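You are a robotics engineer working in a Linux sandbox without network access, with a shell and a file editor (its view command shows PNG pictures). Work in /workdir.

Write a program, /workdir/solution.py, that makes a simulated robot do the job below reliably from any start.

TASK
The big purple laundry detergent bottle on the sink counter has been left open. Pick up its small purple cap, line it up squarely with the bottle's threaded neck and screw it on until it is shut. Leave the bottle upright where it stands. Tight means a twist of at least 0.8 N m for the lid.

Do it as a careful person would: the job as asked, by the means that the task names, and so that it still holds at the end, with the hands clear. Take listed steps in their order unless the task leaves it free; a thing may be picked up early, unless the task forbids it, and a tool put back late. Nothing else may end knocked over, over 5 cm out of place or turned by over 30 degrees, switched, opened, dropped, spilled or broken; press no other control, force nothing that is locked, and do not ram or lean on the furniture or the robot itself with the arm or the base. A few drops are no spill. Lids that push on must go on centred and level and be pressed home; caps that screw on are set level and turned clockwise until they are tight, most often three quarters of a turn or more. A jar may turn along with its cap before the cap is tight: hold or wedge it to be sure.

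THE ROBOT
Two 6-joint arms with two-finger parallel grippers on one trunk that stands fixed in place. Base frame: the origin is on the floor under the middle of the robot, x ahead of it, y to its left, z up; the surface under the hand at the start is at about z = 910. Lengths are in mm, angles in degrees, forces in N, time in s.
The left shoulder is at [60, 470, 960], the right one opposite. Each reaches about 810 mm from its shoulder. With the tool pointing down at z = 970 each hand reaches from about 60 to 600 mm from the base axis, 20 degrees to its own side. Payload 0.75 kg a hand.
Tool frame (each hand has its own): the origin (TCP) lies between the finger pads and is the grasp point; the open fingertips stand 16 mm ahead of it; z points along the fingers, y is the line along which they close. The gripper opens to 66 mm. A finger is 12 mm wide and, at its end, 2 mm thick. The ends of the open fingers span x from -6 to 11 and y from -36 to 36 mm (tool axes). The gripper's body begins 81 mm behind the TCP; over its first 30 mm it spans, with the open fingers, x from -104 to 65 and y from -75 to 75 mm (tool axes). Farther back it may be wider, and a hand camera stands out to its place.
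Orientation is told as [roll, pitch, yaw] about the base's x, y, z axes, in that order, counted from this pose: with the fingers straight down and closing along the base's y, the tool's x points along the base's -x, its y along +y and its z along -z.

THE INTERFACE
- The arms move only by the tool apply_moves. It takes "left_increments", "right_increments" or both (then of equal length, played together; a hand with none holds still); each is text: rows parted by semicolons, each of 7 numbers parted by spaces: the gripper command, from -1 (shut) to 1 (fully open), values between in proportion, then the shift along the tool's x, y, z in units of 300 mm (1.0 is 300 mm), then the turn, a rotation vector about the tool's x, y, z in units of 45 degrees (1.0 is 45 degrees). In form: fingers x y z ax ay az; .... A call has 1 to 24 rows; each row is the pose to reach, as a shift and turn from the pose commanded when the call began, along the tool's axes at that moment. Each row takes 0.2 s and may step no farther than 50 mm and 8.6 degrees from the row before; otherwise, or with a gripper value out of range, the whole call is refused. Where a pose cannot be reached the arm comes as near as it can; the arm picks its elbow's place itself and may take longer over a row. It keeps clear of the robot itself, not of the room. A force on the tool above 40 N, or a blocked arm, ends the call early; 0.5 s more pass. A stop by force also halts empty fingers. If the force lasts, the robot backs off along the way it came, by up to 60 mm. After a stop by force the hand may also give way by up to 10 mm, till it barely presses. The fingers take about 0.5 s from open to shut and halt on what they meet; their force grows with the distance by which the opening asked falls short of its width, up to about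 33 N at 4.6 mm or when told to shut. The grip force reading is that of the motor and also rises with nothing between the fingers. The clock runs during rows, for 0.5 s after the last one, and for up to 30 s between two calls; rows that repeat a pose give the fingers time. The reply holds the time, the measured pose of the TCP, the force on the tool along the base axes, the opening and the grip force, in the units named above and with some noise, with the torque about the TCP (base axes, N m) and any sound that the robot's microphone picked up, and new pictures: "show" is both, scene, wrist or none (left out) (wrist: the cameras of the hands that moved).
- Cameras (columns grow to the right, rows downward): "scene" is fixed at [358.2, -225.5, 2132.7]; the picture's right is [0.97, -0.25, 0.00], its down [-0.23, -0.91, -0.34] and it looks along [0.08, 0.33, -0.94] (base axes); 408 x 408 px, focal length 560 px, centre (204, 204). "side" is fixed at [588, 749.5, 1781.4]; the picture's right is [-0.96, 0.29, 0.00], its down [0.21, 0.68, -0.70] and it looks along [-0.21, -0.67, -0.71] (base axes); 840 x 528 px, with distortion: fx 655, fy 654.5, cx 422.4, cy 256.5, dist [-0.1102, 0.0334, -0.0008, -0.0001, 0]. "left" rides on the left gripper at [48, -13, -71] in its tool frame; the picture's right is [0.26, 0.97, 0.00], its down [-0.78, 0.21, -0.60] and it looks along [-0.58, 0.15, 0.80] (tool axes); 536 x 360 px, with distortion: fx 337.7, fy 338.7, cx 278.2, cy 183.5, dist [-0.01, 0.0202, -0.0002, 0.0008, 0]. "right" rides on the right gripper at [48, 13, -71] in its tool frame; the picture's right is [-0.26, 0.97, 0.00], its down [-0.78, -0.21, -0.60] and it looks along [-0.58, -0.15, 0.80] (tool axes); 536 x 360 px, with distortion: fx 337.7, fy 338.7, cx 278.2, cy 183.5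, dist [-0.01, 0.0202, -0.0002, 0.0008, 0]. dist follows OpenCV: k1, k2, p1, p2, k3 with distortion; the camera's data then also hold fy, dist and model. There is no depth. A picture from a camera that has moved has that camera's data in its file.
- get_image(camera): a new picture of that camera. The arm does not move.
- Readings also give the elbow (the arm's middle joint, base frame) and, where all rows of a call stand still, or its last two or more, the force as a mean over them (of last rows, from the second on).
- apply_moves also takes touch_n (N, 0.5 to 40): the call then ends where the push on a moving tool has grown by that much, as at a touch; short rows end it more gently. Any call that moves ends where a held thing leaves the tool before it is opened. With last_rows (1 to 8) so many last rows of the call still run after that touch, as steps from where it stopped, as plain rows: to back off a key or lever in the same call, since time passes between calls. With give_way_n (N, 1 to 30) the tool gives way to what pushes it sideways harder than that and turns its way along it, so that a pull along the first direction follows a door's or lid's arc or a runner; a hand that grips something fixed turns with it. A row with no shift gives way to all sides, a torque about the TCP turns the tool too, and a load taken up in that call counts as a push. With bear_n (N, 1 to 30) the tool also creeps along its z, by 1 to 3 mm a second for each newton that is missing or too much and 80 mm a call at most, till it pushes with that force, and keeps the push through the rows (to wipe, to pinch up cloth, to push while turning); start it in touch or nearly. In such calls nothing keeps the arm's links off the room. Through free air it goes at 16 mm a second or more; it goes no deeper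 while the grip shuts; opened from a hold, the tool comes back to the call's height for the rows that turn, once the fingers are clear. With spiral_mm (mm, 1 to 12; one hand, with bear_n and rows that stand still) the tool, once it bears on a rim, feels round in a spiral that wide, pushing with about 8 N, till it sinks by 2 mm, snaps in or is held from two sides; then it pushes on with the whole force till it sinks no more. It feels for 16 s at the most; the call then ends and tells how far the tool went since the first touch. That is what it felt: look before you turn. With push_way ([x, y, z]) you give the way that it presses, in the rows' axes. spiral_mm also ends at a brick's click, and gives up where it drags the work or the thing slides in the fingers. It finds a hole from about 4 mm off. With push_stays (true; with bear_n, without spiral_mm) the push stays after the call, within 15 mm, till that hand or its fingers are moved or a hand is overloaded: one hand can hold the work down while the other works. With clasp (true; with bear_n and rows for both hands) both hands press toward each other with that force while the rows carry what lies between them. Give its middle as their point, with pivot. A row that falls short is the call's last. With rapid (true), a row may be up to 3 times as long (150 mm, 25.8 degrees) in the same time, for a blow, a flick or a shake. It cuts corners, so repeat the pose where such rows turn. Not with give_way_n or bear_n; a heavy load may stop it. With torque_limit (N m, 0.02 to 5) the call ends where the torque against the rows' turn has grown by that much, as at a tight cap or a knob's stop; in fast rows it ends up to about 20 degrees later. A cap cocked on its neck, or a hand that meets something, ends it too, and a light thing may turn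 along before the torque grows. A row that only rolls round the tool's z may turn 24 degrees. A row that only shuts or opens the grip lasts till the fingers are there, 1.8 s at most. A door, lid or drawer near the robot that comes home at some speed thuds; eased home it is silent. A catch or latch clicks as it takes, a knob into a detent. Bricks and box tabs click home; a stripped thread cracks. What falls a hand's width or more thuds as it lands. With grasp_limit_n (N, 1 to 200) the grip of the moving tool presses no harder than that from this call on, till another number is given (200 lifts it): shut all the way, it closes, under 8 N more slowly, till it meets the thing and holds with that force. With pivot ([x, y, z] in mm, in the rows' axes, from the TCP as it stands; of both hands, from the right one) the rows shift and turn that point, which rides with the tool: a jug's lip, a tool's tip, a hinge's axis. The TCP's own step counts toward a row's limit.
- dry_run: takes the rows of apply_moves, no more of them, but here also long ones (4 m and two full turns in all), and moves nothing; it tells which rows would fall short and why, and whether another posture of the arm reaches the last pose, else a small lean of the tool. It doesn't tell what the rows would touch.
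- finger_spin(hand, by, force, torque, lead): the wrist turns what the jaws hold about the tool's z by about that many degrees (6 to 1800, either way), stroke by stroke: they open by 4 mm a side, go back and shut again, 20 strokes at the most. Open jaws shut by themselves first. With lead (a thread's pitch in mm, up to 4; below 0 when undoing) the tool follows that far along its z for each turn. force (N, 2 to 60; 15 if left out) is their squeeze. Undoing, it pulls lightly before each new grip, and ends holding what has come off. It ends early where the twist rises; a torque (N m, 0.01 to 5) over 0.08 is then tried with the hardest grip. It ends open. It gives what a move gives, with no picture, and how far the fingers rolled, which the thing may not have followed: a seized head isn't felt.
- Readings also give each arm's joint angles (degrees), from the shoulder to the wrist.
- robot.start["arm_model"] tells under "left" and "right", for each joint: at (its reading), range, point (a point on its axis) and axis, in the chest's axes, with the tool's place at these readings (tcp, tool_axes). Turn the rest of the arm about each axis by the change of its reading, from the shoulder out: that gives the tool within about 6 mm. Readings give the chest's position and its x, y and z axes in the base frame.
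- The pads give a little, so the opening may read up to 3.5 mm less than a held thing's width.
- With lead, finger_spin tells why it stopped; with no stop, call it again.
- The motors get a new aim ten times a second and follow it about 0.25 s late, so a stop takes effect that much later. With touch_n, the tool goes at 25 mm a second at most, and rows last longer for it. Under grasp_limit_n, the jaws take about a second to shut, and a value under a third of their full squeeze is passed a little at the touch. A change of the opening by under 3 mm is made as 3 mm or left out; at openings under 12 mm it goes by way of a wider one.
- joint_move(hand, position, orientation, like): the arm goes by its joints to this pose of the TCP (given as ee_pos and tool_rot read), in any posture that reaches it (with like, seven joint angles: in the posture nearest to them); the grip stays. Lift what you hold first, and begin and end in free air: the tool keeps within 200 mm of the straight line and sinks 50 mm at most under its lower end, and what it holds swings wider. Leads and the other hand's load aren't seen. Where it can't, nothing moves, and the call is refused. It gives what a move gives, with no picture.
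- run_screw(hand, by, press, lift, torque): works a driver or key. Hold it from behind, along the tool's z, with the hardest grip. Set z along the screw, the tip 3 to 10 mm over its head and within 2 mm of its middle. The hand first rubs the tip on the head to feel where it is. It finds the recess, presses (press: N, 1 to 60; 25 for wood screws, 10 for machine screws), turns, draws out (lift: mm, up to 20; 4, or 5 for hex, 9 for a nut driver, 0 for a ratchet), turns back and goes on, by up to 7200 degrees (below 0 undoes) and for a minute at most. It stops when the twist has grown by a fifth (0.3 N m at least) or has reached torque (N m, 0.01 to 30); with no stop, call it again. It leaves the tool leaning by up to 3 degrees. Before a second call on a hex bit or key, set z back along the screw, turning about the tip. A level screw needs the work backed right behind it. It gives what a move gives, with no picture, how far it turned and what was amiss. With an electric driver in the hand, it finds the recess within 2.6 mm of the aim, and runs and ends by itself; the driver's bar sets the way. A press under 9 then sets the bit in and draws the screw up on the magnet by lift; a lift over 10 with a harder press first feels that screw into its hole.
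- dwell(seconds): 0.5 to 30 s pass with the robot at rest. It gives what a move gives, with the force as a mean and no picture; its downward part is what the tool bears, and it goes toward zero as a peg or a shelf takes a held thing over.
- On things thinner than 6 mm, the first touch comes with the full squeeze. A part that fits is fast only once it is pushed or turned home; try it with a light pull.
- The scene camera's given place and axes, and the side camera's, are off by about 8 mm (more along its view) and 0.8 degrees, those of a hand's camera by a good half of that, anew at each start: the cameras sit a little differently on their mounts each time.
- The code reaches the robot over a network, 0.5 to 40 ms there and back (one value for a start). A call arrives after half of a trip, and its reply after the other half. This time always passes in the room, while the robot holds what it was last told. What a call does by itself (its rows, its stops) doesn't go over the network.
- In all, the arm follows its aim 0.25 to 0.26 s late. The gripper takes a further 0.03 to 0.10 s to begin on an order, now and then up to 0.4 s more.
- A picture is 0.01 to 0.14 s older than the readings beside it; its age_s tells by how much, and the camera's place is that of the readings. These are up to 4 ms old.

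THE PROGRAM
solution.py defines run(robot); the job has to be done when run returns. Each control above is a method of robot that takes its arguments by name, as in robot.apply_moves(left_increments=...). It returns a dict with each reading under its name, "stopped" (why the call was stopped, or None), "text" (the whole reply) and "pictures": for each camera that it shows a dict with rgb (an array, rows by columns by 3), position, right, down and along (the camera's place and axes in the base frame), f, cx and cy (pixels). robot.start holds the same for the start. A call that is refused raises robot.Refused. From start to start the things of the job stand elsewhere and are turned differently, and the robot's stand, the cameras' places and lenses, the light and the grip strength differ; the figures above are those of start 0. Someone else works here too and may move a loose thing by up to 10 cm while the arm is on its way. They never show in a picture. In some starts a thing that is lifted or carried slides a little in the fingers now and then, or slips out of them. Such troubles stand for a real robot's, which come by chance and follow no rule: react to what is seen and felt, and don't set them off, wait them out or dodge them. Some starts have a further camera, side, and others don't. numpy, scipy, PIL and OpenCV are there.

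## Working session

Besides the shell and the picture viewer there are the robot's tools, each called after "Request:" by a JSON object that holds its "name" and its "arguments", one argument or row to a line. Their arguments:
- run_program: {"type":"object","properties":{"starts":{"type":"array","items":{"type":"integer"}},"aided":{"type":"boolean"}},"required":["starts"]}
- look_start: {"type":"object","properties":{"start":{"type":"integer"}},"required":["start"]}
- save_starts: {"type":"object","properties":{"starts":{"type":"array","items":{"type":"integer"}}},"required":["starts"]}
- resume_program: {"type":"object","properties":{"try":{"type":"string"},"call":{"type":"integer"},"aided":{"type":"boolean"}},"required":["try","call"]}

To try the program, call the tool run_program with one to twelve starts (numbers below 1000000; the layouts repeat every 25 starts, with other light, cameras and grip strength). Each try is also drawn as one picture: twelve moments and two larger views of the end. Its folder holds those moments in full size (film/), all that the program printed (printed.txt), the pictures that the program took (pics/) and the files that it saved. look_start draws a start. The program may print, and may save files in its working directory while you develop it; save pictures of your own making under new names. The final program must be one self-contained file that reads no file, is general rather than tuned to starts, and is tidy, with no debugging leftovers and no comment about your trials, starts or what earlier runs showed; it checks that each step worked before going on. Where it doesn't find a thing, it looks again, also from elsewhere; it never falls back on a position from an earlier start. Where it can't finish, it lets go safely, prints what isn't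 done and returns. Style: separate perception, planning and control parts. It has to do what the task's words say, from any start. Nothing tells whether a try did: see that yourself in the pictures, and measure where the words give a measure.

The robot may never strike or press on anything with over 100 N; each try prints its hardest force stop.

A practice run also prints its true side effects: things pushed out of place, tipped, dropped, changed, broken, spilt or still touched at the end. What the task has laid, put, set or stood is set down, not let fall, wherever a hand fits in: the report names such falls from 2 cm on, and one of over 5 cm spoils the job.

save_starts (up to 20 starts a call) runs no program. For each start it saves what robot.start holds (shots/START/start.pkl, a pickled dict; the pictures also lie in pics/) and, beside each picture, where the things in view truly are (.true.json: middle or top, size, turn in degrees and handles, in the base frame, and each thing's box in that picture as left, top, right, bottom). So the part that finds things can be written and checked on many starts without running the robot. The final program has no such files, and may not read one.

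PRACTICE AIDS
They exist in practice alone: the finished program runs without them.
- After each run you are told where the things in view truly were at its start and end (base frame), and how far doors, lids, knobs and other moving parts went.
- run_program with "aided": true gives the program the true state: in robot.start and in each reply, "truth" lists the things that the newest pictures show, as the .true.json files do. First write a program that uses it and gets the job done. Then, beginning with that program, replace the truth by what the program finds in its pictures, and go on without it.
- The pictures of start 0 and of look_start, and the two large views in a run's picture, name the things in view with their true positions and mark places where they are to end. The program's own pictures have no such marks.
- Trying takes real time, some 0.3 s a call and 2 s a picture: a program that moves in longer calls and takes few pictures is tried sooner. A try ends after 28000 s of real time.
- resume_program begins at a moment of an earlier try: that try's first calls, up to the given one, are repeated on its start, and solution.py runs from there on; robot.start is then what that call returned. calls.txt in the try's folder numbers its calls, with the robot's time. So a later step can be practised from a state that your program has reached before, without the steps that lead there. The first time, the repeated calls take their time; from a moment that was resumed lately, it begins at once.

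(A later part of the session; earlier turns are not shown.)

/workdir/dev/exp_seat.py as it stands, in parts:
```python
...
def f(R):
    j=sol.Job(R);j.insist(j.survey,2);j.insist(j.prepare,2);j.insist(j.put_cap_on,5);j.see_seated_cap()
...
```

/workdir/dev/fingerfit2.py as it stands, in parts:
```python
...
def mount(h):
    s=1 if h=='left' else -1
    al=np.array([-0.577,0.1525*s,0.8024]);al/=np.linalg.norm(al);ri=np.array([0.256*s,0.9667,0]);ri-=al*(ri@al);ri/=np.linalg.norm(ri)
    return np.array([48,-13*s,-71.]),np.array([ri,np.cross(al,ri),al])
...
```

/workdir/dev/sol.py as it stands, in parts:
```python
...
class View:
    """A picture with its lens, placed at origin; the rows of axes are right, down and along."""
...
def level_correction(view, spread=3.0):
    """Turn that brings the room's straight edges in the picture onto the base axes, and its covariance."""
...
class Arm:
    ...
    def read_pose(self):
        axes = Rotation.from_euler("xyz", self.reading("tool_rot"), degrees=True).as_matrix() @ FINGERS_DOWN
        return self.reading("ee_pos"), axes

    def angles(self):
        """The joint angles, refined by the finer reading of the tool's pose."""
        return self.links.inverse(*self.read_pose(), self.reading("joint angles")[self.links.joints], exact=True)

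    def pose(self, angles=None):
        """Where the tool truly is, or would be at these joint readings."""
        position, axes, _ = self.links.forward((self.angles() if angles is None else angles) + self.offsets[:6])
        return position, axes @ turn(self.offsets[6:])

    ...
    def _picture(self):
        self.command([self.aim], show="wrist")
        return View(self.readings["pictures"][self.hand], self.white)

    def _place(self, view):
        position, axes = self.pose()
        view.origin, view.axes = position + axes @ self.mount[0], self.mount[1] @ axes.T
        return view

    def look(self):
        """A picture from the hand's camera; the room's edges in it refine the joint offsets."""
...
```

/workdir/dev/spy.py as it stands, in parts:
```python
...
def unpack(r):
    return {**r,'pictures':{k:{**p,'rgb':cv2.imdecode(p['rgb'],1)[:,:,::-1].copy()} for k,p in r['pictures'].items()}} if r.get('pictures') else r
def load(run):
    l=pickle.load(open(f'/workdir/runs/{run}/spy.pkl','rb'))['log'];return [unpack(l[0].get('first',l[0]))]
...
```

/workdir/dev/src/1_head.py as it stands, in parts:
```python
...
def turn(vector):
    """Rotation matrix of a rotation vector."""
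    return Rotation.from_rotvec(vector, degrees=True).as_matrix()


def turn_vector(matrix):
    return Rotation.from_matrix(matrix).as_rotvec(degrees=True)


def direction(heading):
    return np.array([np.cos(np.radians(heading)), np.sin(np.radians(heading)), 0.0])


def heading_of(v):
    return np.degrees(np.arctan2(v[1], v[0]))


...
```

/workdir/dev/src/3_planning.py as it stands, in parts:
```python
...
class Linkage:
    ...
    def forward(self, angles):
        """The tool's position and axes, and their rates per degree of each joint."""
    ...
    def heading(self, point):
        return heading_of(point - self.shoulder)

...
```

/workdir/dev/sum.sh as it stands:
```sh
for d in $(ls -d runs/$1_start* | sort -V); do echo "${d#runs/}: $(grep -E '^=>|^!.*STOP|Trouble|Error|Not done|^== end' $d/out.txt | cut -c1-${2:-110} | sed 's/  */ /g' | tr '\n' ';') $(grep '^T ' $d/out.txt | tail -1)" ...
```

```bash
cd /workdir; bash dev/sum.sh 027
```

```text
027_start4: => sunk 33.2 held [-30.5 0.6 -1.4] [-55.9 0.4 -12.5];=> 68 slip_on 1.0;== end 73 real 187s; T 73 lau [666, 182, 1051] y128 t0 lid [666, 182, 1179] y131 t0 rel 3
027_start9: => sunk -3.3 held [-31.3 -0.2 -0.4] [-55.7 -0.1 -13.5];=> 66 slip_on 0.0;Trouble: the cap did not go over the neck.;Trouble: the two looks at the neck do not agree.;Trouble: the neck is not to be seen.;=> sunk 33.0 held [-26.1 0.6 -2.5] [-54.6 1.1 -17.3];=> 103 slip_on 1.0;== end 108 real 249s; T 108 lau [583, 117, 1051] y-7 t0 lid [583, 117, 1179] y118 t0 rel 125
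027_start10: Trouble: the neck is not to be seen.;=> sunk -6.6 held [-23.5 0.3 -0.6] [-54.8 0.3 -16.7];=> 70 slip_on 0.0;Trouble: the cap did not go over the neck.;=> sunk 33.3 held [-14.4 0.3 1.2] [-52.8 0.4 -22.1];=> 87 slip_on 1.0;== end 92 real 217s; T 92 lau [618, 151, 1051] y-118 t0 lid [618, 151, 1179] y125 t0 rel -117
027_start11: => sunk 34.4 held [-26. 0.5 -2.8] [-55.8 0.4 -13.1];=> 62 slip_on 1.0;== end 67 real 160s; T 67 lau [469, 0, 1051] y-56 t0 lid [469, 0, 1179] y130 t0 rel -174
027_start12: => sunk 33.4 held [-13.8 0.3 2.7] [-54.1 0.2 -19. ];=> 71 slip_on 1.0;== end 76 real 182s; T 76 lau [527, 144, 1051] y110 t0 lid [527, 144, 1179] y119 t0 rel 9
027_start13: ! 55 STOP stopped in row 15 (right hand): the force on the tool passed its limit at 40 N (the readings are fro;Trouble: the two looks at the neck do not agree.;=> sunk -3.3 held [-29.8 0.1 -1.2] [-56.5 -1.5 -9.2];=> 98 slip_on 0.0;Trouble: the cap did not go over the neck.;Trouble: the two looks at the neck do not agree.;=> sunk -4.3 held [-29.6 0.1 -1.3] [-56.5 -1.3 -9.6];=> 126 slip_on 0.0;Trouble: the cap did not go over the neck.;=> sunk 1.2 held [-29.4 0.2 -1.6] [-56.3 -1.2 -10.4];=> 145 slip_on 0.0;Trouble: the cap did not go over the neck.; raise Trouble("the cap did not go over the neck");sol.Trouble: the cap did not go over the neck;== end 147 real 348s; T 143 lau [567, 209, 1051] y-38 t0 lid [573, 201, 1227] y126 t11 rel 164
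027_start16: Trouble: the neck is not to be seen.;=> sunk 34.2 held [-18.2 0.6 0.7] [-55.2 0.3 -15.2];=> 78 slip_on 1.0;== end 83 real 197s; T 83 lau [564, 210, 1051] y-157 t0 lid [564, 210, 1179] y128 t0 rel -75
027_start17: ! 71 STOP stopped in row 9 (left hand): the force on the tool passed its limit at 40 N (the readings are from ;=> sunk 31.6 held [-22.7 0.6 -1.5] [-54.3 0.7 -18.4];=> 72 slip_on 1.0;== end 77 real 189s; T 77 lau [634, 209, 1051] y2 t0 lid [634, 209, 1179] y130 t0 rel 128
027_start18: ! 49 STOP stopped in row 15 (right hand): the force on the tool passed its limit at 46 N (the readings are fro;Trouble: the right hand did not get to its place.;Trouble: the right hand did not get to its place.;Trouble: the right hand did not get to its place.;Trouble: the right hand did not get to its place.;Trouble: the right hand did not get to its place.; raise Trouble(f"the {self.hand} hand did not get to its place");sol.Trouble: the right hand did not get to its place;== end 63 real 148s; T 48 lau [535, 273, 1051] y-169 t0 lid [319, 17, 1250] y93 t14 rel -98
027_start19: => sunk 35.1 held [-30.1 0.6 -1.6] [-56.1 1. -11.7];=> 69 slip_on 1.0;== end 74 real 190s; T 69 lau [588, 224, 1051] y-13 t0 lid [588, 224, 1179] y131 t0 rel 144
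027_start20: Trouble: the neck is not to be seen.;Trouble: the neck is not to be seen.;=> sunk -2.8 held [-26. 0.4 -1.4] [-55.5 0.1 -14.2];=> 76 slip_on 0.0;Trouble: the cap did not go over the neck.;Trouble: the neck is not to be seen.;=> sunk -1.6 held [-26. 0.4 -1.5] [-55.5 0.1 -14.3];=> 103 slip_on 0.0;Trouble: the cap did not go over the neck.; raise Trouble("the cap did not go over the neck");sol.Trouble: the cap did not go over the neck;== end 105 real 248s; T 101 lau [429, 152, 1052] y111 t1 lid [440, 147, 1227] y119 t11 rel 8
027_start21: => sunk -4.4 held [-28.8 0.3 -2.7] [-55.4 -0. -14.6];=> 67 slip_on 0.0;Trouble: the cap did not go over the neck.;=> sunk 0.5 held [-28.9 0.3 -2.6] [-55.4 0. -14.5];=> 86 slip_on 0.0;Trouble: the cap did not go over the neck.;=> sunk -4.4 held [-28.9 0.4 -2.5] [-55.5 0. -14.4];=> 105 slip_on 0.0;Trouble: the cap did not go over the neck.;=> sunk 35.5 held [-29. 0.7 -1.5] [-56. 1. -12.1];=> 122 slip_on 1.0;== end 127 real 308s; T 122 lau [587, 217, 1051] y23 t0 lid [587, 217, 1179] y129 t0 rel 106
```

```bash
cd /workdir; cat > dev/hover.py <<'E'
import sys,re,glob,pickle,numpy as np
sys.path.insert(0,'/workdir/dev');import sol
np.set_printoptions(precision=1,suppress=True,linewidth=200)
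for dn in sorted(glob.glob(f'/workdir/runs/{sys.argv[1]}_start*'),key=lambda s:int(s.split('start')[-1])):
    d=pickle.load(open(dn+'/spy.pkl','rb'));txt=open(dn+'/out.txt').read()
    for a,b,ok in zip(re.findall(r'== (\d+) slip_on',txt),*zip(*re.findall(r'=> (\d+) slip_on (\d)',txt))) if '=> sunk' in txt else ():
        a,b=int(a),int(b);F=d['fits'];necks=[f for f in F if f['kind']=='neck' and f['n']<=a][-2:]
        caps=[f for f in F if f['kind']=='cap' and a<f['n']<b-1 and f['cam']=='left'];c=caps[-1]
        B=np.r_[c['T']['laundry detergent']['centre'][:2],1162];h=sol.heading_of(B-[60,470,0]);M=np.array([sol.direction(h),sol.direction(h+90),sol.UP])
        ce=lambda f:M@(f['top']-20*f['axis']-f['T']['lid']['centre'])
        held=[[f for f in F if f['kind']=='cap' and f['n']==n['n']][-1] for n in necks]
        mouth=M@(np.array(c['T']['lid']['centre'])-20*c['axis']-B-31*sol.UP)
        print(dn.split('_')[-1],ok,'true mouth',mouth,'own',M@(c['top']-40*c['axis']-necks[1]['top']-31*sol.UP),'neck err',*[M@(n['top']-B) for n in necks],'cap err',*[ce(f) for f in held+[c]],'tip %.0f'%(57.3*(M@c['axis'])[0]))
E
python3 dev/hover.py 027; grep -h -B4 "STOP" runs/027_start{13,18,17}/out.txt | grep -E '^(#|!|==)' | cut -c1-230
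```

```text
start4 1 true mouth [ 4.2  0.3 15.3] own [ 5.  -0.1 15.6] neck err [-2.8  1.1  3.3] [-3.9  0.7  3.1] cap err [-3.7  1.4  3.4] [-3.8  1.3  3.6] [-3.1  0.4  3.5] tip 10
start9 0 true mouth [ 4.2  2.2 19.4] own [ 4.5 -1.  19.8] neck err [ 1.4 -3.1  2.3] [ 0.1 -5.6  2.2] cap err [-0.6 -3.6  2.1] [-0.5 -5.7  2. ] [ 0.4 -8.8  2.5] tip 12
start9 1 true mouth [ 4.7  1.5 13.4] own [ 5.3 -0.  14. ] neck err [ 1.4 -9.2  1.8] [ 0.3 -9.1  1.6] cap err [ 0.4 -9.1  1.9] [-0.3 -9.1  1.6] [  0.9 -10.6   2.2] tip 12
start10 0 true mouth [-0.1  1.2 14.4] own [ 4.7  0.9 14.1] neck err [5.8 4.4 3.6] [0.1 4.2 3.8] cap err [5.2 4.  3.5] [4.6 3.8 3.4] [4.9 3.8 3.5] tip 12
start10 1 true mouth [-0.7 -0.3  6.1] own [ 5.5 -1.3  7. ] neck err [4.7 3.2 2.5] [-0.3  2.2  4.2] cap err [4.5 2.8 2.2] [4.2 2.1 3.3] [5.8 1.3 5. ] tip 6
start11 1 true mouth [ 5.8 -0.6 14.4] own [ 5.4 -1.3 14.1] neck err [1.  0.1 1.6] [ 0.3 -0.8  2. ] cap err [-0.8 -0.3  0.9] [-0.5 -0.9  1.5] [-0.1 -1.4  1.7] tip 12
start12 1 true mouth [ 6.4  0.6 10.2] own [ 5.8 -0.3 10. ] neck err [ 2.7 -0.8  1.6] [ 1.4 -0.8  1.4] cap err [ 0.9 -1.   1.2] [ 1.3 -1.1  1.3] [ 0.9 -1.7  1.1] tip 9
start13 0 true mouth [  4.3 -12.6  13.5] own [ 4.9  0.2 12.8] neck err [11.1 -7.1  3.6] [10.2 -2.1  2.3] cap err [ 9.7 -4.4  2.5] [ 9.8 -2.4  2.5] [10.9 10.7  1.5] tip 12
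start13 0 true mouth [  3.9 -16.2  15.5] own [ 4.4 -0.2 14.5] neck err [ 10.9 -11.2   2.8] [10.  -6.2  0.8] cap err [10.4 -7.1  2.7] [ 9.9 -5.   1.2] [10.4  9.9 -0.1] tip 12
start13 0 true mouth [ 5.2 -4.2 14.4] own [ 5.1  2.5 11.8] neck err [11.2 -1.7  2.6] [10.7 -1.1  2.4] cap err [10.5 -2.8  1.6] [10.7 -2.1  2.1] [10.6  5.6 -0.1] tip 11
start16 1 true mouth [ 5.4 -0.8 15.4] own [ 4.9 -1.1 14.1] neck err [9.4 5.  2.7] [7.6 5.2 3.1] cap err [7.  5.5 1.5] [7.1 4.9 2. ] [7.1 4.8 1.8] tip 11
start17 1 true mouth [ 3.5  0.3 13.4] own [ 4.3 -0.6 13.1] neck err [ 0.  -3.4 -0.5] [-0.6 -3.6 -0.1] cap err [-0.3 -2.8 -0.9] [-0.7 -3.2 -0.1] [ 0.2 -4.6 -0.4] tip 12
start19 1 true mouth [ 6.2 -0.9 13.4] own [ 5.1  0.5 11.8] neck err [ 1.8 -1.6  3.6] [ 1.1 -0.6  3.8] cap err [0.4 0.6 3.8] [0.2 1.5 3.3] [0.  0.8 2.1] tip 12
start20 0 true mouth [ 6.6  2.9 14.4] own [ 5.6 -0.  13.6] neck err [ 0.6 -5.4  5.7] [-1.3 -6.6  6.3] cap err [-2.8 -5.3  4.1] [-2.7 -5.8  5.2] [-2.3 -9.6  5.4] tip 12
start20 0 true mouth [ 7.4  3.3 14.4] own [ 5.5 -0.1 13.5] neck err [ 0.6 -6.8  5.3] [-0.7 -6.4  5.9] cap err [-2.8 -5.4  4.4] [-3.  -5.7  5. ] [-2.7 -9.8  4.9] tip 12
start21 0 true mouth [ 5.4  5.7 14.4] own [ 5.2 -0.4 14.1] neck err [-4.  -3.3  1.9] [-5.5 -4.1  1. ] cap err [-6.4 -3.6  2.1] [-6.  -4.1  1.4] [ -5.7 -10.2   0.8] tip 12
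start21 0 true mouth [ 3.4  5.8 14.4] own [ 4.  -0.1 14.2] neck err [-4.4 -5.2  1.3] [-5.8 -6.7  0.7] cap err [-5.3 -5.9  1.5] [-5.9 -7.5  0.8] [ -5.2 -12.7   0.5] tip 11
start21 0 true mouth [ 4.9  5.4 15.4] own [ 5.5  1.6 15.5] neck err [-4.3 -7.7  1.3] [-5.8 -9.3  0.2] cap err [-5.1 -7.3  1.7] [-6.1 -8.9  0.7] [ -5.2 -13.1   0.3] tip 11
start21 1 true mouth [ 5.5  3.5 14.4] own [ 5.3 -1.5 13.9] neck err [-3.4 -8.7  1. ] [-5.2 -8.   0.5] cap err [-5.8 -7.8  1.1] [-6.2 -7.7  0.6] [ -5.3 -13.    0. ] tip 11
== 54 seat_cap
#55 t86 r n16 p[409.1, 14.4, 1150.5] ypr[53.6 42.2  0.9] F[14 20 10] T[-0.26, 0.29, 0.04] g65.7/0 q[54 19 59  0 54  1] 
! 55 STOP stopped in row 15 (right hand): the force on the tool passed its limit at 40 N (the readings are from after the stop); the commanded pose is now the measured one
== 48 seat_cap
#49 t80 r n17 p[372.2, 49.5, 1168.5] ypr[64.3 40.9 -6.2] F[6 8 4] T[-0.27, 0.1, -0.02] g65.9/0 q[59 22 52  0 57 -8] 
! 49 STOP stopped in row 15 (right hand): the force on the tool passed its limit at 46 N (the readings are from after the stop); the commanded pose is now the measured one
#68 t105 l n9 p[637.2, 202.4, 1213.0] ypr[-24.9  28.4   0. ] F[ 27 -13  15] T[0.15, 0.31, 0.01] g55.5/32 q[25 24 47  0 48  0] 
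#69 t107 l n8 p[631.9, 205.0, 1207.1] ypr[-24.9  28.5   0. ] F[ 28 -12  14] T[0.06, 0.18, -0.03] g55.5/33 q[25 22 51  0 45  0] 
#70 t109 l n8 p[627.2, 203.4, 1198.3] ypr[-25.   16.7  -0.1] F[ 23 -12   9] T[0.14, 0.29, -0.02] g55.5/32 q[25 15 71 -1 21  1] 
#71 t111 l n11 p[625.2, 203.5, 1183.1] ypr[-25.   16.7   0.1] F[-8  4 -6] T[-0.19, -0.27, -0.06] g55.5/33 q[25 15 74 -1 18  1] 
! 71 STOP stopped in row 9 (left hand): the force on the tool passed its limit at 40 N (the readings are from after the stop); the commanded pose is now the measured one
```

```bash
cd /workdir; for s in 9 10 13 16 20; do grep -B12 -E "Trouble: the (two|neck)" runs/027_start$s/out.txt | grep -E "left neck|Trouble" | sed 's/tilt\[[^]]*\]//' | cut -c1-120| sed "s/^/$s /"; done
```

```text
9 v 73 left neck [ 583.   113.  1163.2] moved[ 3.  -1.2  0.7]  seen 0.97 err[ 0.  -4.   1.2]
9 v 76 left neck [ 576.3  111.  1162.8] moved[-4.   2.7 -0.8]  seen 0.97 err[-6.7 -6.   0.8]
9 Trouble: the two looks at the neck do not agree.
9 v 81 left neck [ 580.6  110.8 1163.5] moved[-7.2  4.6 -0.7]  seen 0.77 err[-2.4 -6.2  1.5]
9 v 84 left neck [ 578.9  109.5 1163.9] moved[ 2.4 -0.7  1.1]  seen 0.55 err[-4.1 -7.5  1.9]
9 Trouble: the neck is not to be seen.
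10 v 56 left neck [ 621.7  152.6 1157.7] moved[-1.5  0.6 -1.2]  seen 0.47 err[ 1.7  2.6 -4.3]
10 Trouble: the neck is not to be seen.
13 v 66 left neck [ 583.   213.2 1165. ] moved[1.  0.7 0.6]  seen 0.82 err[15.   4.2  3. ]
13 v 69 left neck [ 577.   204.  1166.2] moved[ 3.7 -2.9  1.1]  seen 1.00 err[ 9.  -5.   4.2]
13 Trouble: the two looks at the neck do not agree.
13 v 105 left neck [ 577.5  204.8 1165.1] moved[-2.8  1.5  0.1]  seen 0.93 err[ 9.5 -4.2  3.1]
13 v 107 left neck [ 573.1  197.3 1164.3] moved[-1.5  1.   0.4]  seen 1.00 err[  5.1 -11.7   2.3]
13 Trouble: the two looks at the neck do not agree.
16 v 61 left neck [ 564.   214.5 1154. ] moved[-7.3  3.7 -6. ]  seen 0.34 err[ 0.   4.5 -8. ]
16 Trouble: the neck is not to be seen.
20 v 55 left neck [ 426.4  146.9 1165.7] moved[-1.4  0.8  3.3]  seen 0.53 err[-3.6 -5.1  3.7]
20 Trouble: the neck is not to be seen.
20 v 60 left neck [ 427.2  146.9 1167.1] moved[-0.5  0.5  2.2]  seen 0.54 err[-2.8 -5.1  5.1]
20 Trouble: the neck is not to be seen.
20 v 83 left neck [ 423.9  146.9 1167. ] moved[-2.6  1.9 -0.4]  seen 0.55 err[-5.1 -5.1  5. ]
20 Trouble: the neck is not to be seen.
```

```bash
cd /workdir; cat > dev/kf.py <<'E'
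import sys,re,glob,pickle,numpy as np
sys.path.insert(0,'/workdir/dev');import sol,spy,lib
np.set_printoptions(precision=1,suppress=True,linewidth=220)
class Fake:
    Refused=Exception
    def __init__(s,st): s.start=st
def replay(run,hand='left'):
    d=pickle.load(open(f'/workdir/runs/{run}/spy.pkl','rb'));st=spy.unpack(d['log'][0]);arm=sol.Arm(Fake(st),dict(st),hand)
    saved=pickle.loads([v for (n,k),v in d['states'].items() if k=='pick_cap'][0])[1][hand=='right'];arm.mount,arm.white=saved['mount'],saved.get('white',np.ones(3))
    first=True
    for n,r in enumerate(d['log']):
        if n and r['call'][0]=='apply_moves' and r['call'][1].get('show') and hand in r['pictures']:
            if first: first=False;continue
            arm.readings.update(spy.unpack(r));yield n,arm,r
if __name__=='__main__':
    for n,arm,r in replay(sys.argv[1]):
        arm._picture=lambda:sol.View(arm.readings['pictures']['left'],arm.white)
        c,noise=sol.level_correction(arm._place(arm._picture()));p0=arm.pose()[0];arm.look();p,A=arm.pose();h=arm.links.heading(p);M=np.array([sol.direction(h),sol.direction(h+90),sol.UP])
        print(n,'q',arm.angles().round().astype(int),'corr',M@c,'sd',np.sqrt(np.diag(M@noise@M.T)).round(2).tolist(),'off',arm.offsets,'dp',M@(p-p0),'tot',M@(p-arm.read_pose()[0]))
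E
python3 dev/kf.py 027_start13 | head -24; python3 dev/kf.py 027_start21 | head -15
```

```text
5 q [ 12 -30 102   0  53   0] corr [ 7.2 -4.6 -1.2] sd [0.05, 0.2, 0.18] off [ 0.3 -1.4 -1.4 -4.  -1.4 -3.7 -0.3 -0.2  0.4] dp [-3.6  9.5 24. ] tot [-3.6  9.5 24. ]
11 q [ 32 -23  99 -36  71  54] corr [ 0.8 -1.2 -1.5] sd [0.06, 0.14, 0.16] off [ 1.7 -0.3 -0.3 -5.8 -3.6 -2.1  0.1 -0.4  0.2] dp [10.  -9.4 -6.7] tot [10.  -1.3 21.4]
13 q [-12 -22  96  49  77 -52] corr [-0.2  0.8  0.5] sd [0.04, 0.12, 0.14] off [ 1.9 -0.  -0.  -6.2 -4.  -1.6  0.1 -0.2  0.2] dp [ 1.9  1.  -3.8] tot [ 8.2 10.8 -8.3]
15 q [ 10 -30 102   6  58   2] corr [ 0.  -0.   0.1] sd [0.06, 0.2, 0.17] off [ 1.9 -0.  -0.  -6.2 -4.  -1.6  0.1 -0.2  0.2] dp [-0.   0.2 -0. ] tot [ 8.3  7.3 10.3]
33 q [60  3 74  0 48  9] corr [ 0.1  0.3 -0.1] sd [0.11, 0.11, 0.21] off [ 1.6  0.1  0.1 -6.2 -3.9 -1.8  0.3 -0.1  0.2] dp [ 0.2  2.5 -1.3] tot [ 7.7  0.3 11.4]
36 q [57 10 74  0 34  8] corr [ 0.2 -0.  -0.2] sd [0.09, 0.09, 0.18] off [ 1.3  0.1  0.1 -6.3 -3.9 -2.   0.6 -0.1  0.3] dp [0.1 3.2 0. ] tot [ 6.2 -2.3 11.9]
42 q [57 14 72  1 26  8] corr [-0.2  0.1 -0.3] sd [0.1, 0.1, 0.24] off [ 1.6  0.1  0.1 -6.3 -3.9 -1.8  0.4 -0.1  0.2] dp [ 0.1 -3.8 -0.4] tot [ 5.  -9.2 11.8]
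54 q [60 -1 73  0 52  9] corr [0.1 0.  0.3] sd [0.11, 0.12, 0.29] off [ 1.7  0.1  0.1 -6.3 -3.9 -1.7  0.3 -0.1  0.2] dp [-0.  -0.6  0. ] tot [ 7.6  0.8 11.2]
66 q [ 28 -22 120   1  13   6] corr [-0.2 -0.5 -0.6] sd [0.07, 0.08, 0.24] off [ 2.4 -0.  -0.  -6.4 -4.1 -1.4 -0.1 -0.3  0.2] dp [ 0.  -5.3  1.6] tot [  4.7 -14.5  13.6]
69 q [ 26 -12 115   6   0   1] corr [ 0.   0.6 -0.1] sd [0.11, 0.19, 0.21] off [ 2.3  0.1  0.1 -6.4 -4.  -1.5  0.1 -0.2  0.2] dp [ 0.1  1.2 -1. ] tot [  3.2 -19.   12.8]
81 q [ 28 -23 127  -3  -1  10] corr [0.1 0.5 1.2] sd [0.1, 0.18, 0.26] off [ 2.3  0.1  0.1 -6.4 -4.  -1.5  0.1 -0.2  0.2] dp [0. 0. 0.] tot [  3.2 -19.6  12.7]
83 q [ 27 -12 115  -1   0   9] corr [0.  0.2 0.4] sd [0.1, 0.19, 0.21] off [ 2.2  0.1  0.1 -6.3 -3.9 -1.5 -0.  -0.2  0.2] dp [ 0.   0.9 -0.8] tot [  3.2 -20.   11.9]
91 q [27  8 73 -1 34 10] corr [-0. -0. -0.] sd [0.1, 0.2, 0.53] off [ 2.1  0.1  0.1 -6.3 -3.9 -1.5  0.  -0.2  0.2] dp [-0.   0.4  0.1] tot [  5.7 -10.8  11.9]
96 q [26  8 73  0 35 10] corr [-0.  -0.1  0. ] sd [0.11, 0.21, 0.48] off [ 2.1  0.1  0.1 -6.3 -3.9 -1.5  0.  -0.2  0.2] dp [-0.   0.2  0.2] tot [  5.9 -10.2  11.9]
105 q [ 28 -22 127   1  -1   8] corr [-0.4  0.5 -1.1] sd [0.12, 0.22, 0.19] off [ 2.6  0.1  0.1 -6.4 -4.  -1.3  0.1 -0.2  0.1] dp [ 0.1 -3.6 -0.2] tot [  3.3 -20.9  12.1]
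107 q [ 26 -12 116   0  -1   9] corr [0.3 0.1 0.8] sd [0.1, 0.18, 0.08] off [ 2.2  0.1  0.1 -6.4 -3.9 -1.5 -0.2 -0.2  0.2] dp [-0.   3.2 -0.4] tot [  3.1 -20.4  11.6]
112 q [ 27 -23 127   0  -2   9] corr [0.4 0.1 0.9] sd [0.1, 0.19, 0.26] off [ 2.1  0.1  0.1 -6.4 -3.8 -1.6 -0.3 -0.1  0.3] dp [ 0.   0.8 -1. ] tot [  3.1 -17.9  10.7]
114 q [ 27 -12 115   1   0   8] corr [-0.3 -0.2  0.2] sd [0.11, 0.2, 0.22] off [ 2.1  0.1  0.1 -6.4 -3.8 -1.5 -0.3 -0.1  0.3] dp [-0.   0.1  0.6] tot [  3.1 -18.8  11.2]
118 q [27  8 74  0 33  9] corr [-0.2 -0.3 -0.5] sd [0.1, 0.19, 0.55] off [ 1.9  0.1  0.1 -6.2 -3.8 -1.6 -0.  -0.1  0.2] dp [-0.2  1.7  1. ] tot [ 5.6 -8.8 11.9]
124 q [27  8 72  0 35 10] corr [ 0.1 -0.2 -0.6] sd [0.1, 0.2, 0.31] off [ 2.   0.   0.  -6.2 -3.9 -1.6 -0.  -0.2  0.3] dp [-0.  -0.6  0.3] tot [ 5.8 -8.7 12.1]
133 q [ 28 -23 126  -1   0   9] corr [-0.3  0.2 -0.8] sd [0.1, 0.18, 0.26] off [ 2.3  0.1  0.1 -6.2 -3.9 -1.5 -0.1 -0.2  0.2] dp [ 0.1 -2.4 -0.2] tot [  3.2 -18.5  12.2]
135 q [ 26 -13 115   1   1   7] corr [ 0.1  0.1 -0.8] sd [0.1, 0.19, 0.21] off [ 2.4  0.1  0.1 -6.2 -3.9 -1.5  0.1 -0.2  0.2] dp [-0. -1.  0.] tot [  3.2 -20.9  12.3]
143 q [26  8 73  0 34  9] corr [ 0.2 -0.1  0.3] sd [0.1, 0.21, 0.5] off [ 2.5  0.1  0.1 -6.3 -3.9 -1.4 -0.1 -0.2  0.2] dp [ 0.  -0.8 -0.2] tot [  5.9 -14.3  11.8]
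5 q [ 12 -30 102  -1  53   0] corr [-0.7  2.6  0.1] sd [0.06, 0.24, 0.18] off [-0.   0.8  0.8  0.4  0.8  0.3  0.   0.1 -0. ] dp [  1.5  -1.  -14. ] tot [  1.5  -1.  -14. ]
11 q [ 32 -25  97 -41  69  50] corr [-0.4  0.3  1. ] sd [0.06, 0.15, 0.15] off [-0.4  0.1  0.1  0.9  2.3 -0.1 -0.1  0.1  0. ] dp [-6.4  4.9  5.1] tot [-5.1  4.2 -7.7]
13 q [-11 -23  96  44  71 -55] corr [-0.  -0.1 -0.3] sd [0.05, 0.14, 0.16] off [-0.4  0.1  0.1  0.9  2.5 -0.2 -0.1  0.1  0. ] dp [-0.9 -1.1  0.6] tot [-5.7 -4.6 -2.8]
15 q [ 12 -30 102  -1  51   0] corr [-0.1  0.2 -0.1] sd [0.06, 0.22, 0.18] off [-0.3  0.1  0.1  0.9  2.5 -0.2 -0.   0.1  0. ] dp [ 0.  -0.1 -0.2] tot [-4.7 -0.4 -8.3]
35 q [60  3 73  0 42 -1] corr [ 0.  -0.2  0.1] sd [0.12, 0.11, 0.15] off [-0.3  0.   0.   0.9  2.5 -0.1 -0.1  0.   0. ] dp [-0.1 -0.4  0.7] tot [-4.1  0.6 -8.3]
37 q [61 11 72  0 28 -1] corr [ 0.   0.  -0.1] sd [0.11, 0.11, 0.24] off [-0.3  0.   0.   0.9  2.5 -0.1 -0.1  0.   0. ] dp [ 0.  -0.2 -0. ] tot [-3.2  1.4 -8.8]
39 q [61 15 70  0 19 -1] corr [-0.  0.  0.] sd [0.11, 0.11, 0.27] off [-0.3  0.   0.   0.9  2.5 -0.1 -0.1  0.   0. ] dp [ 0.  -0.3 -0.1] tot [-2.2  1.6 -9.2]
51 q [60 -1 74  0 45 -1] corr [-0.   0.  -0.1] sd [0.09, 0.12, 0.16] off [-0.3  0.   0.   0.9  2.5 -0.1 -0.1  0.1  0. ] dp [ 0.  -0.1 -0.1] tot [-4.  -0.1 -8.4]
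56 q [ 28 -20 117   0   5  -1] corr [-0.1  0.1 -0.6] sd [0.1, 0.19, 0.16] off [ 0.1  0.1  0.1  0.8  2.5  0.1 -0.2  0.  -0. ] dp [ 0.  -3.  -0.2] tot [-1.9 -1.5 -9.4]
58 q [ 27  -9 107   0   3  -1] corr [-0.1  0.1 -0.2] sd [0.13, 0.24, 0.17] off [ 0.2  0.1  0.1  0.8  2.5  0.1 -0.1  0.  -0. ] dp [ 0.  -0.6 -0.2] tot [-1.7 -2.  -9.7]
62 q [26 10 68  1 36 -2] corr [ 0.2 -0.   0.3] sd [0.1, 0.22, 0.11] off [ 0.3  0.1  0.1  0.6  2.5  0.3 -0.4  0.  -0. ] dp [ 0.  -0.7  0. ] tot [-3.3 -4.5 -9.1]
65 q [26 10 67  0 37 -1] corr [-0.   0.2  0.2] sd [0.1, 0.2, 0.08] off [ 0.3  0.1  0.1  0.6  2.5  0.3 -0.4  0.  -0.1] dp [ 0.   0.3 -0.4] tot [-3.4 -4.1 -9.5]
74 q [ 28 -20 117   0   4  -1] corr [-0.  -0.1 -0.5] sd [0.1, 0.21, 0.23] off [ 0.4  0.1  0.1  0.5  2.5  0.4 -0.5  0.  -0.1] dp [-0.  -1.3  0.3] tot [-1.8 -3.7 -9.6]
76 q [ 27 -10 108   1   4  -2] corr [ 0.1 -0.1 -0.3] sd [0.14, 0.26, 0.15] off [ 0.5  0.1  0.1  0.4  2.5  0.4 -0.4  0.  -0.1] dp [-0.  -0.6  0. ] tot [-1.8 -4.8 -9.7]
84 q [26  9 69  0 35 -1] corr [-0.   0.2  0.2] sd [0.1, 0.2, 0.2] off [ 0.5  0.1  0.1  0.4  2.5  0.5 -0.4  0.  -0.1] dp [ 0.  -0.1 -0.3] tot [-3.2 -6.2 -9.5]
```

```bash
cd /workdir; cat > dev/lat.py <<'E'
import sys,pickle,numpy as np
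sys.path.insert(0,'/workdir/dev');import sol,kf
np.set_printoptions(precision=1,suppress=True,linewidth=220)
def data(run):
    d=pickle.load(open(f'/workdir/runs/{run}/spy.pkl','rb'));F={}
    for f in d['fits']:
        if f['cam']=='left' and f['seen']>(0.5 if f['kind']=='cap' else 0.7) if f['kind']!='bottle' else False: F[f['n'],f['kind']]=f
    out=[]
    for n,arm,r in kf.replay(run):
        arm._picture=lambda:sol.View(arm.readings['pictures']['left'],arm.white)
        v=arm.look();c,noise=sol.level_correction(v);p,A=arm.read_pose()
        row=dict(n=n,q=arm.angles(),p=p,A=A,Atrue=sol.turn(c)@arm.pose()[1],noise=noise,gap=arm.gap(),mount=arm.mount,T=r.get('T',{}),pts=[])
        for k in('cap','neck','seated'):
            f=F.get((n,k))
            if f:
                cam=f['axes']@(f['top']-(0 if k=='neck' else 20)*f['axis']-f['origin']);t=f['T']['laundry detergent' if k=='neck' else 'lid']['centre']
                row['pts'].append((k,arm.mount[0]+arm.mount[1].T@cam,np.r_[t[:2],1162 if k=='neck' else t[2]]))
        out.append(row)
    return arm.links,out
if __name__=='__main__':
  for run in sys.argv[1:]:
    L,rows=data(run);print(run)
    for r in rows[:19]:
        h=L.heading(r['p']);M=np.array([sol.direction(h),sol.direction(h+90),sol.UP])
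        print(r['n'],r['q'].round().astype(int),'rot',M@sol.turn_vector(r['Atrue']@r['A'].T),'sd %.2f'%np.sqrt(r['noise'][2,2]),*[f"{k}{M@(t-r['p']-r['A']@x)}" for k,x,t in r['pts']])
E
python3 dev/lat.py 027_start13 027_start21
```

```text
027_start13
5 [ 12 -30 102   0  53   0] rot [ 7.3 -4.5 -1.3] sd 0.18
11 [ 32 -23  99 -36  71  54] rot [ 6.5 -4.8 -3.9] sd 0.16
13 [-12 -22  96  49  77 -52] rot [ 6.9 -1.2  1.5] sd 0.14
15 [ 10 -30 102   6  58   2] rot [ 7.3 -4.  -0.8] sd 0.17
33 [60  3 74  0 48  9] rot [ 7.5 -4.  -1.8] sd 0.21 cap[  6.1 -19.8  19.8]
36 [57 10 74  0 34  8] rot [ 8.  -4.1 -2.5] sd 0.18 cap[  1.6 -28.7  14.3]
42 [57 14 72  1 26  8] rot [ 7.9 -4.  -2.6] sd 0.24 cap[  0.6 -30.3  11.7]
54 [60 -1 73  0 52  9] rot [ 7.6 -3.9 -1.1] sd 0.29 cap[  4.9 -19.   10.3]
66 [ 28 -22 120   1  13   6] rot [ 7.7 -4.6 -4.2] sd 0.24 neck[ -3.7 -33.9  27.9]
69 [ 26 -12 115   6   0   1] rot [ 7.8 -3.9 -3.9] sd 0.21 cap[ -8.7 -19.2   9.1] neck[ -7.2 -23.4  16.5]
81 [ 28 -23 127  -3  -1  10] rot [ 7.8 -3.7 -3.4] sd 0.26
83 [ 27 -12 115  -1   0   9] rot [ 7.8 -4.  -3.9] sd 0.21 neck[ -5.9 -23.6  19.4]
91 [27  8 73 -1 34 10] rot [ 7.8 -4.  -2.1] sd 0.53 cap[ -5.6 -22.5  12.1]
96 [26  8 73  0 35 10] rot [ 7.8 -4.1 -2.1] sd 0.48 cap[ -5.8 -22.   11.1]
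105 [ 28 -22 127   1  -1   8] rot [ 7.3 -3.7 -5.3] sd 0.19 neck[ -5.3 -34.9  24.6]
107 [ 26 -12 116   0  -1   9] rot [ 7.8 -4.  -3.7] sd 0.08 cap[ -8.3 -18.7  10.4] neck[ -6.7 -22.5  17.2]
112 [ 27 -23 127   0  -2   9] rot [ 8.1 -3.9 -3.2] sd 0.26 neck[ -7.9 -24.3  22.1]
114 [ 27 -12 115   1   0   8] rot [ 7.8 -3.9 -3.5] sd 0.22 neck[ -6.1 -21.   18.5]
118 [27  8 74  0 33  9] rot [ 7.8 -4.1 -2.3] sd 0.55 cap[ -5.9 -22.6  11.2]
027_start21
5 [ 12 -30 102  -1  53   0] rot [-0.7  2.6  0.1] sd 0.18
11 [ 32 -25  97 -41  69  50] rot [-0.4  2.5  1.6] sd 0.15
13 [-11 -23  96  44  71 -55] rot [-0.9  1.6 -1.7] sd 0.16
15 [ 12 -30 102  -1  51   0] rot [-0.7  2.9 -0. ] sd 0.18
35 [60  3 73  0 42 -1] rot [-0.7  2.6  0.2] sd 0.15 cap[ -6.5  10.8 -12.8]
37 [61 11 72  0 28 -1] rot [-0.7  2.6  0.1] sd 0.24 cap[ -2.6  10.5 -10.1]
39 [61 15 70  0 19 -1] rot [-0.8  2.7  0.2] sd 0.27 cap[-1.7 11.4 -9.5]
51 [60 -1 74  0 45 -1] rot [-0.7  2.7 -0. ] sd 0.16 cap[-4.  10.7 -8.3]
56 [ 28 -20 117   0   5  -1] rot [-0.9  2.8 -0.2] sd 0.16 cap[  4.7   4.  -11.3] neck[  1.6   3.8 -17.4]
58 [ 27  -9 107   0   3  -1] rot [-0.9  2.8 -0.1] sd 0.17 cap[  4.5   3.3 -11. ] neck[  3.1   3.1 -14.4]
62 [26 10 68  1 36 -2] rot [-0.6  2.6  0.1] sd 0.11 cap[ 1.9  6.8 -9.9]
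65 [26 10 67  0 37 -1] rot [-0.7  2.7  0.2] sd 0.08 cap[  2.6   7.  -10.4]
74 [ 28 -20 117   0   4  -1] rot [-0.8  2.7 -0.2] sd 0.23 cap[  3.7   3.1 -11.2] neck[  2.1   2.6 -17.4]
76 [ 27 -10 108   1   4  -2] rot [-0.8  2.6 -0.2] sd 0.15 cap[  4.3   3.6 -10.6] neck[  3.4   2.5 -14.2]
84 [26  9 69  0 35 -1] rot [-0.7  2.8  0.1] sd 0.20 cap[  2.2   7.3 -10.2]
93 [ 27 -20 118   1   4  -2] rot [-0.8  2.7 -0. ] sd 0.23 cap[  3.5   3.6 -11.5] neck[  2.    3.8 -17.4]
95 [ 27 -10 107  -2   4   2] rot [-0.9  2.9 -0.1] sd 0.15 cap[  4.5   4.7 -11. ] neck[  3.2   4.9 -14.4]
103 [26  9 69  0 34 -1] rot [-0.7  2.9  0. ] sd 0.22 cap[  2.3   6.6 -10.4]
112 [ 27 -20 117  -3   4   2] rot [-0.9  2.9  0.2] sd 0.23 cap[  4.2   3.9 -11.5] neck[  1.1   4.8 -17.9]
```

```bash
cd /workdir; cat > dev/lat2.py <<'E'
import sys,pickle,glob,numpy as np
sys.path.insert(0,'/workdir/dev');import sol,lat
from multiprocessing import Pool
runs=[d.split('/')[-1] for p in('025','027') for d in sorted(glob.glob(f'/workdir/runs/{p}_start*'))]
with Pool(4) as p: D=dict(zip(runs,p.map(lat.data,runs)))
pickle.dump(D,open('/workdir/dev/lat.pkl','wb'))
E
nproc; time python3 dev/lat2.py; cat > dev/lat3.py <<'E'
import sys,pickle,numpy as np
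sys.path.insert(0,'/workdir/dev');import sol
np.set_printoptions(precision=1,suppress=True,linewidth=220)
D=pickle.load(open('/workdir/dev/lat.pkl','rb'))
def ridge(A,b,sd):
    x=np.linalg.solve(A.T@A+np.diag(1/np.array(sd,float)**2),A.T@b);return x,b-A@x
for run,(L,rows) in D.items():
    A=[];b=[];P=[];e=[]
    for r in rows:
        p,R,J=L.forward(r['q']);W=np.linalg.cholesky(np.linalg.inv(r['noise']+np.eye(3)*0.1**2)).T
        A.append(W@np.c_[J[3:],R]);b.append(W@sol.turn_vector(r['Atrue']@r['A'].T))
        h=L.heading(p);M=np.array([sol.direction(h)/1.5,sol.direction(h+90),sol.UP])
        for k,x,t in r['pts']:
            P.append(M@np.c_[J[:3],np.eye(3),R]);e.append(M@(t-r['Atrue']@x-r['p']))
    x,res=ridge(np.vstack(A),np.hstack(b),[3]*6+[.5]*3);P=np.vstack(P);e=np.hstack(e)
    if len(e)<18: continue
    y,rp=ridge(P,e,[3]*6+[10]*3+[1.5]*3);y2,rp2=ridge(P[:,6:],e-P[:,:6]@x[:6],[10]*3+[1.5]*3)
    rms=lambda v:np.sqrt((v.reshape(-1,3)**2).mean(0))
    print(run[:3],run[9:],'rot',x[:6],'%.1f'%res.std(),'| pos',y[:6],y[6:9],rms(rp),'| rotfit+const',y2[:3],rms(rp2))
E
python3 dev/lat3.py
```

```text
2
025 0 rot [ 0.9  0.1  0.1 -1.7 -2.4  1.3] 0.5 | pos [ 0.2  0.4 -0.9 -1.6 -0.3 -0. ] [-11.8  -4.8   0.5] [0.4 0.4 0.4] | rotfit+const [-7.9 -2.5 -1.1] [0.5 0.6 0.5]
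025 14 rot [ 0.   0.1  0.1 -0.3  1.1 -2.1] 0.5 | pos [ 0.1 -0.1  0.2 -0.4  1.6 -0. ] [ 3.6 -0.6  0.3] [0.5 0.2 0.4] | rotfit+const [ 3.1 -0.4  0. ] [0.5 0.2 0.4]
025 2 rot [ 1.2 -0.3 -0.3 -2.8  2.1 -0.7] 0.8 | pos [ 0.6 -0.  -0.5 -3.   3.7 -0. ] [ 4.  -3.9  1.5] [0.5 0.7 0.3] | rotfit+const [ 8.4 -2.7 -3.4] [0.5 1.1 0.5]
025 5 rot [-0.7  0.1  0.1  2.4  0.9  0. ] 0.5 | pos [-0.4 -0.6 -1.9  1.6  2.1  0. ] [  8.1   1.5 -18.2] [5.5 0.9 0.8] | rotfit+const [7.8 1.3 1.7] [5.6 0.9 0.9]
025 6 rot [ 0.8 -0.1 -0.1 -2.2  0.3 -0.9] 0.6 | pos [ 0.9 -0.   0.7 -2.3  1.3  0. ] [ 2.4 -0.7  7.1] [0.7 0.3 0.3] | rotfit+const [ 2.  -0.8 -2.8] [0.7 0.3 0.4]
025 7 rot [ 0.5  0.1  0.1 -0.6  1.4  1.4] 0.4 | pos [ 0.3 -0.5  1.1 -0.9  2.5 -0. ] [ 8.3 -0.6  5.7] [0.5 0.4 0.5] | rotfit+const [ 8.   0.2 -0.7] [0.5 0.5 0.6]
027 10 rot [ 0.2 -0.3 -0.3 -0.2 -1.2  0.2] 0.6 | pos [ 0.   0.5 -0.6 -0.5  0.6  0. ] [-6.4 -1.7  7.6] [1.1 0.3 0.7] | rotfit+const [-4.9 -0.9 -2.6] [1.1 0.5 1. ]
027 11 rot [-0.5 -0.1 -0.1  1.3  1.  -0.8] 0.4 | pos [-0.3  0.2 -0.1  1.1  1.9 -0. ] [1.7 1.9 4. ] [0.7 0.5 0.4] | rotfit+const [ 0.7  0.9 -1.5] [0.7 0.6 0.5]
027 12 rot [-0.6 -0.1 -0.1  1.8  0.6 -0.2] 0.4 | pos [-0.6 -0.3  0.6  1.5  1.3 -0. ] [1.6 1.1 5.8] [0.5 0.3 0.7] | rotfit+const [ 1.3  1.8 -1. ] [0.6 0.4 0.8]
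027 13 rot [ 2.4 -0.1 -0.1 -6.3 -3.7 -1.6] 1.8 | pos [ 1.2 -0.4  1.4  0.  -2.6  0. ] [-9.9 -7.1  8.2] [0.4 2.4 0.7] | rotfit+const [-15.9   2.   -4.4] [0.9 5.1 1.6]
027 16 rot [ 0.7 -0.  -0.  -1.1 -2.1  2.1] 0.6 | pos [ 0.5 -0.1  0.3 -1.1 -1.  -0. ] [-5.9 -0.5  4.3] [0.5 0.2 0.4] | rotfit+const [-5.6  0.4 -1.8] [0.5 0.4 0.4]
027 17 rot [-1.   0.1  0.1  2.8  0.9 -2.8] 0.6 | pos [-0.7  0.2 -0.   2.2  1.7 -0. ] [1.8 2.7 3.1] [0.4 0.3 0.3] | rotfit+const [1.5 1.7 0.4] [0.5 0.5 0.3]
027 19 rot [ 0.3 -0.2 -0.2 -0.3  0.4  2. ] 0.6 | pos [ 0.2 -0.4  0.7 -0.1  0.4 -0. ] [1.5 0.1 2.4] [0.4 0.8 0.5] | rotfit+const [ 1.   0.4 -3. ] [0.4 0.8 0.6]
027 20 rot [ 1.8 -0.4 -0.4 -1.2  1.2  0. ] 1.5 | pos [ 0.3 -0.9  0.4 -3.   1.4 -0. ] [ 4.7 -2.  -0.5] [0.9 0.3 1. ] | rotfit+const [15.   0.5 -5.2] [0.9 3.1 1.2]
027 21 rot [0.5 0.1 0.1 0.4 2.6 0.5] 0.8 | pos [ 0.  -0.5  0.5 -1.8  3.5 -0. ] [10.2  0.7  1.2] [0.6 0.6 0.7] | rotfit+const [13.4  1.   0.3] [0.5 2.2 0.8]
027 4 rot [ 0.5 -0.1 -0.1 -1.4  1.4  0.5] 0.5 | pos [ 0.5  0.1  0.  -1.8  2.5  0. ] [ 4.4 -2.4  2.9] [0.4 0.2 0.4] | rotfit+const [ 4.9 -2.1 -2.7] [0.4 0.3 0.5]
027 9 rot [-0.9 -0.2 -0.2  4.2  1.7  0.5] 0.8 | pos [-1.3 -0.4 -0.4  2.7  0.6 -0. ] [ 2.7  3.4 -7.6] [0.7 1.1 0.8] | rotfit+const [ 6.2  4.2 -1.5] [0.6 1.9 0.7]
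real	0m9.287s
user	0m17.785s
sys	0m0.160s
```

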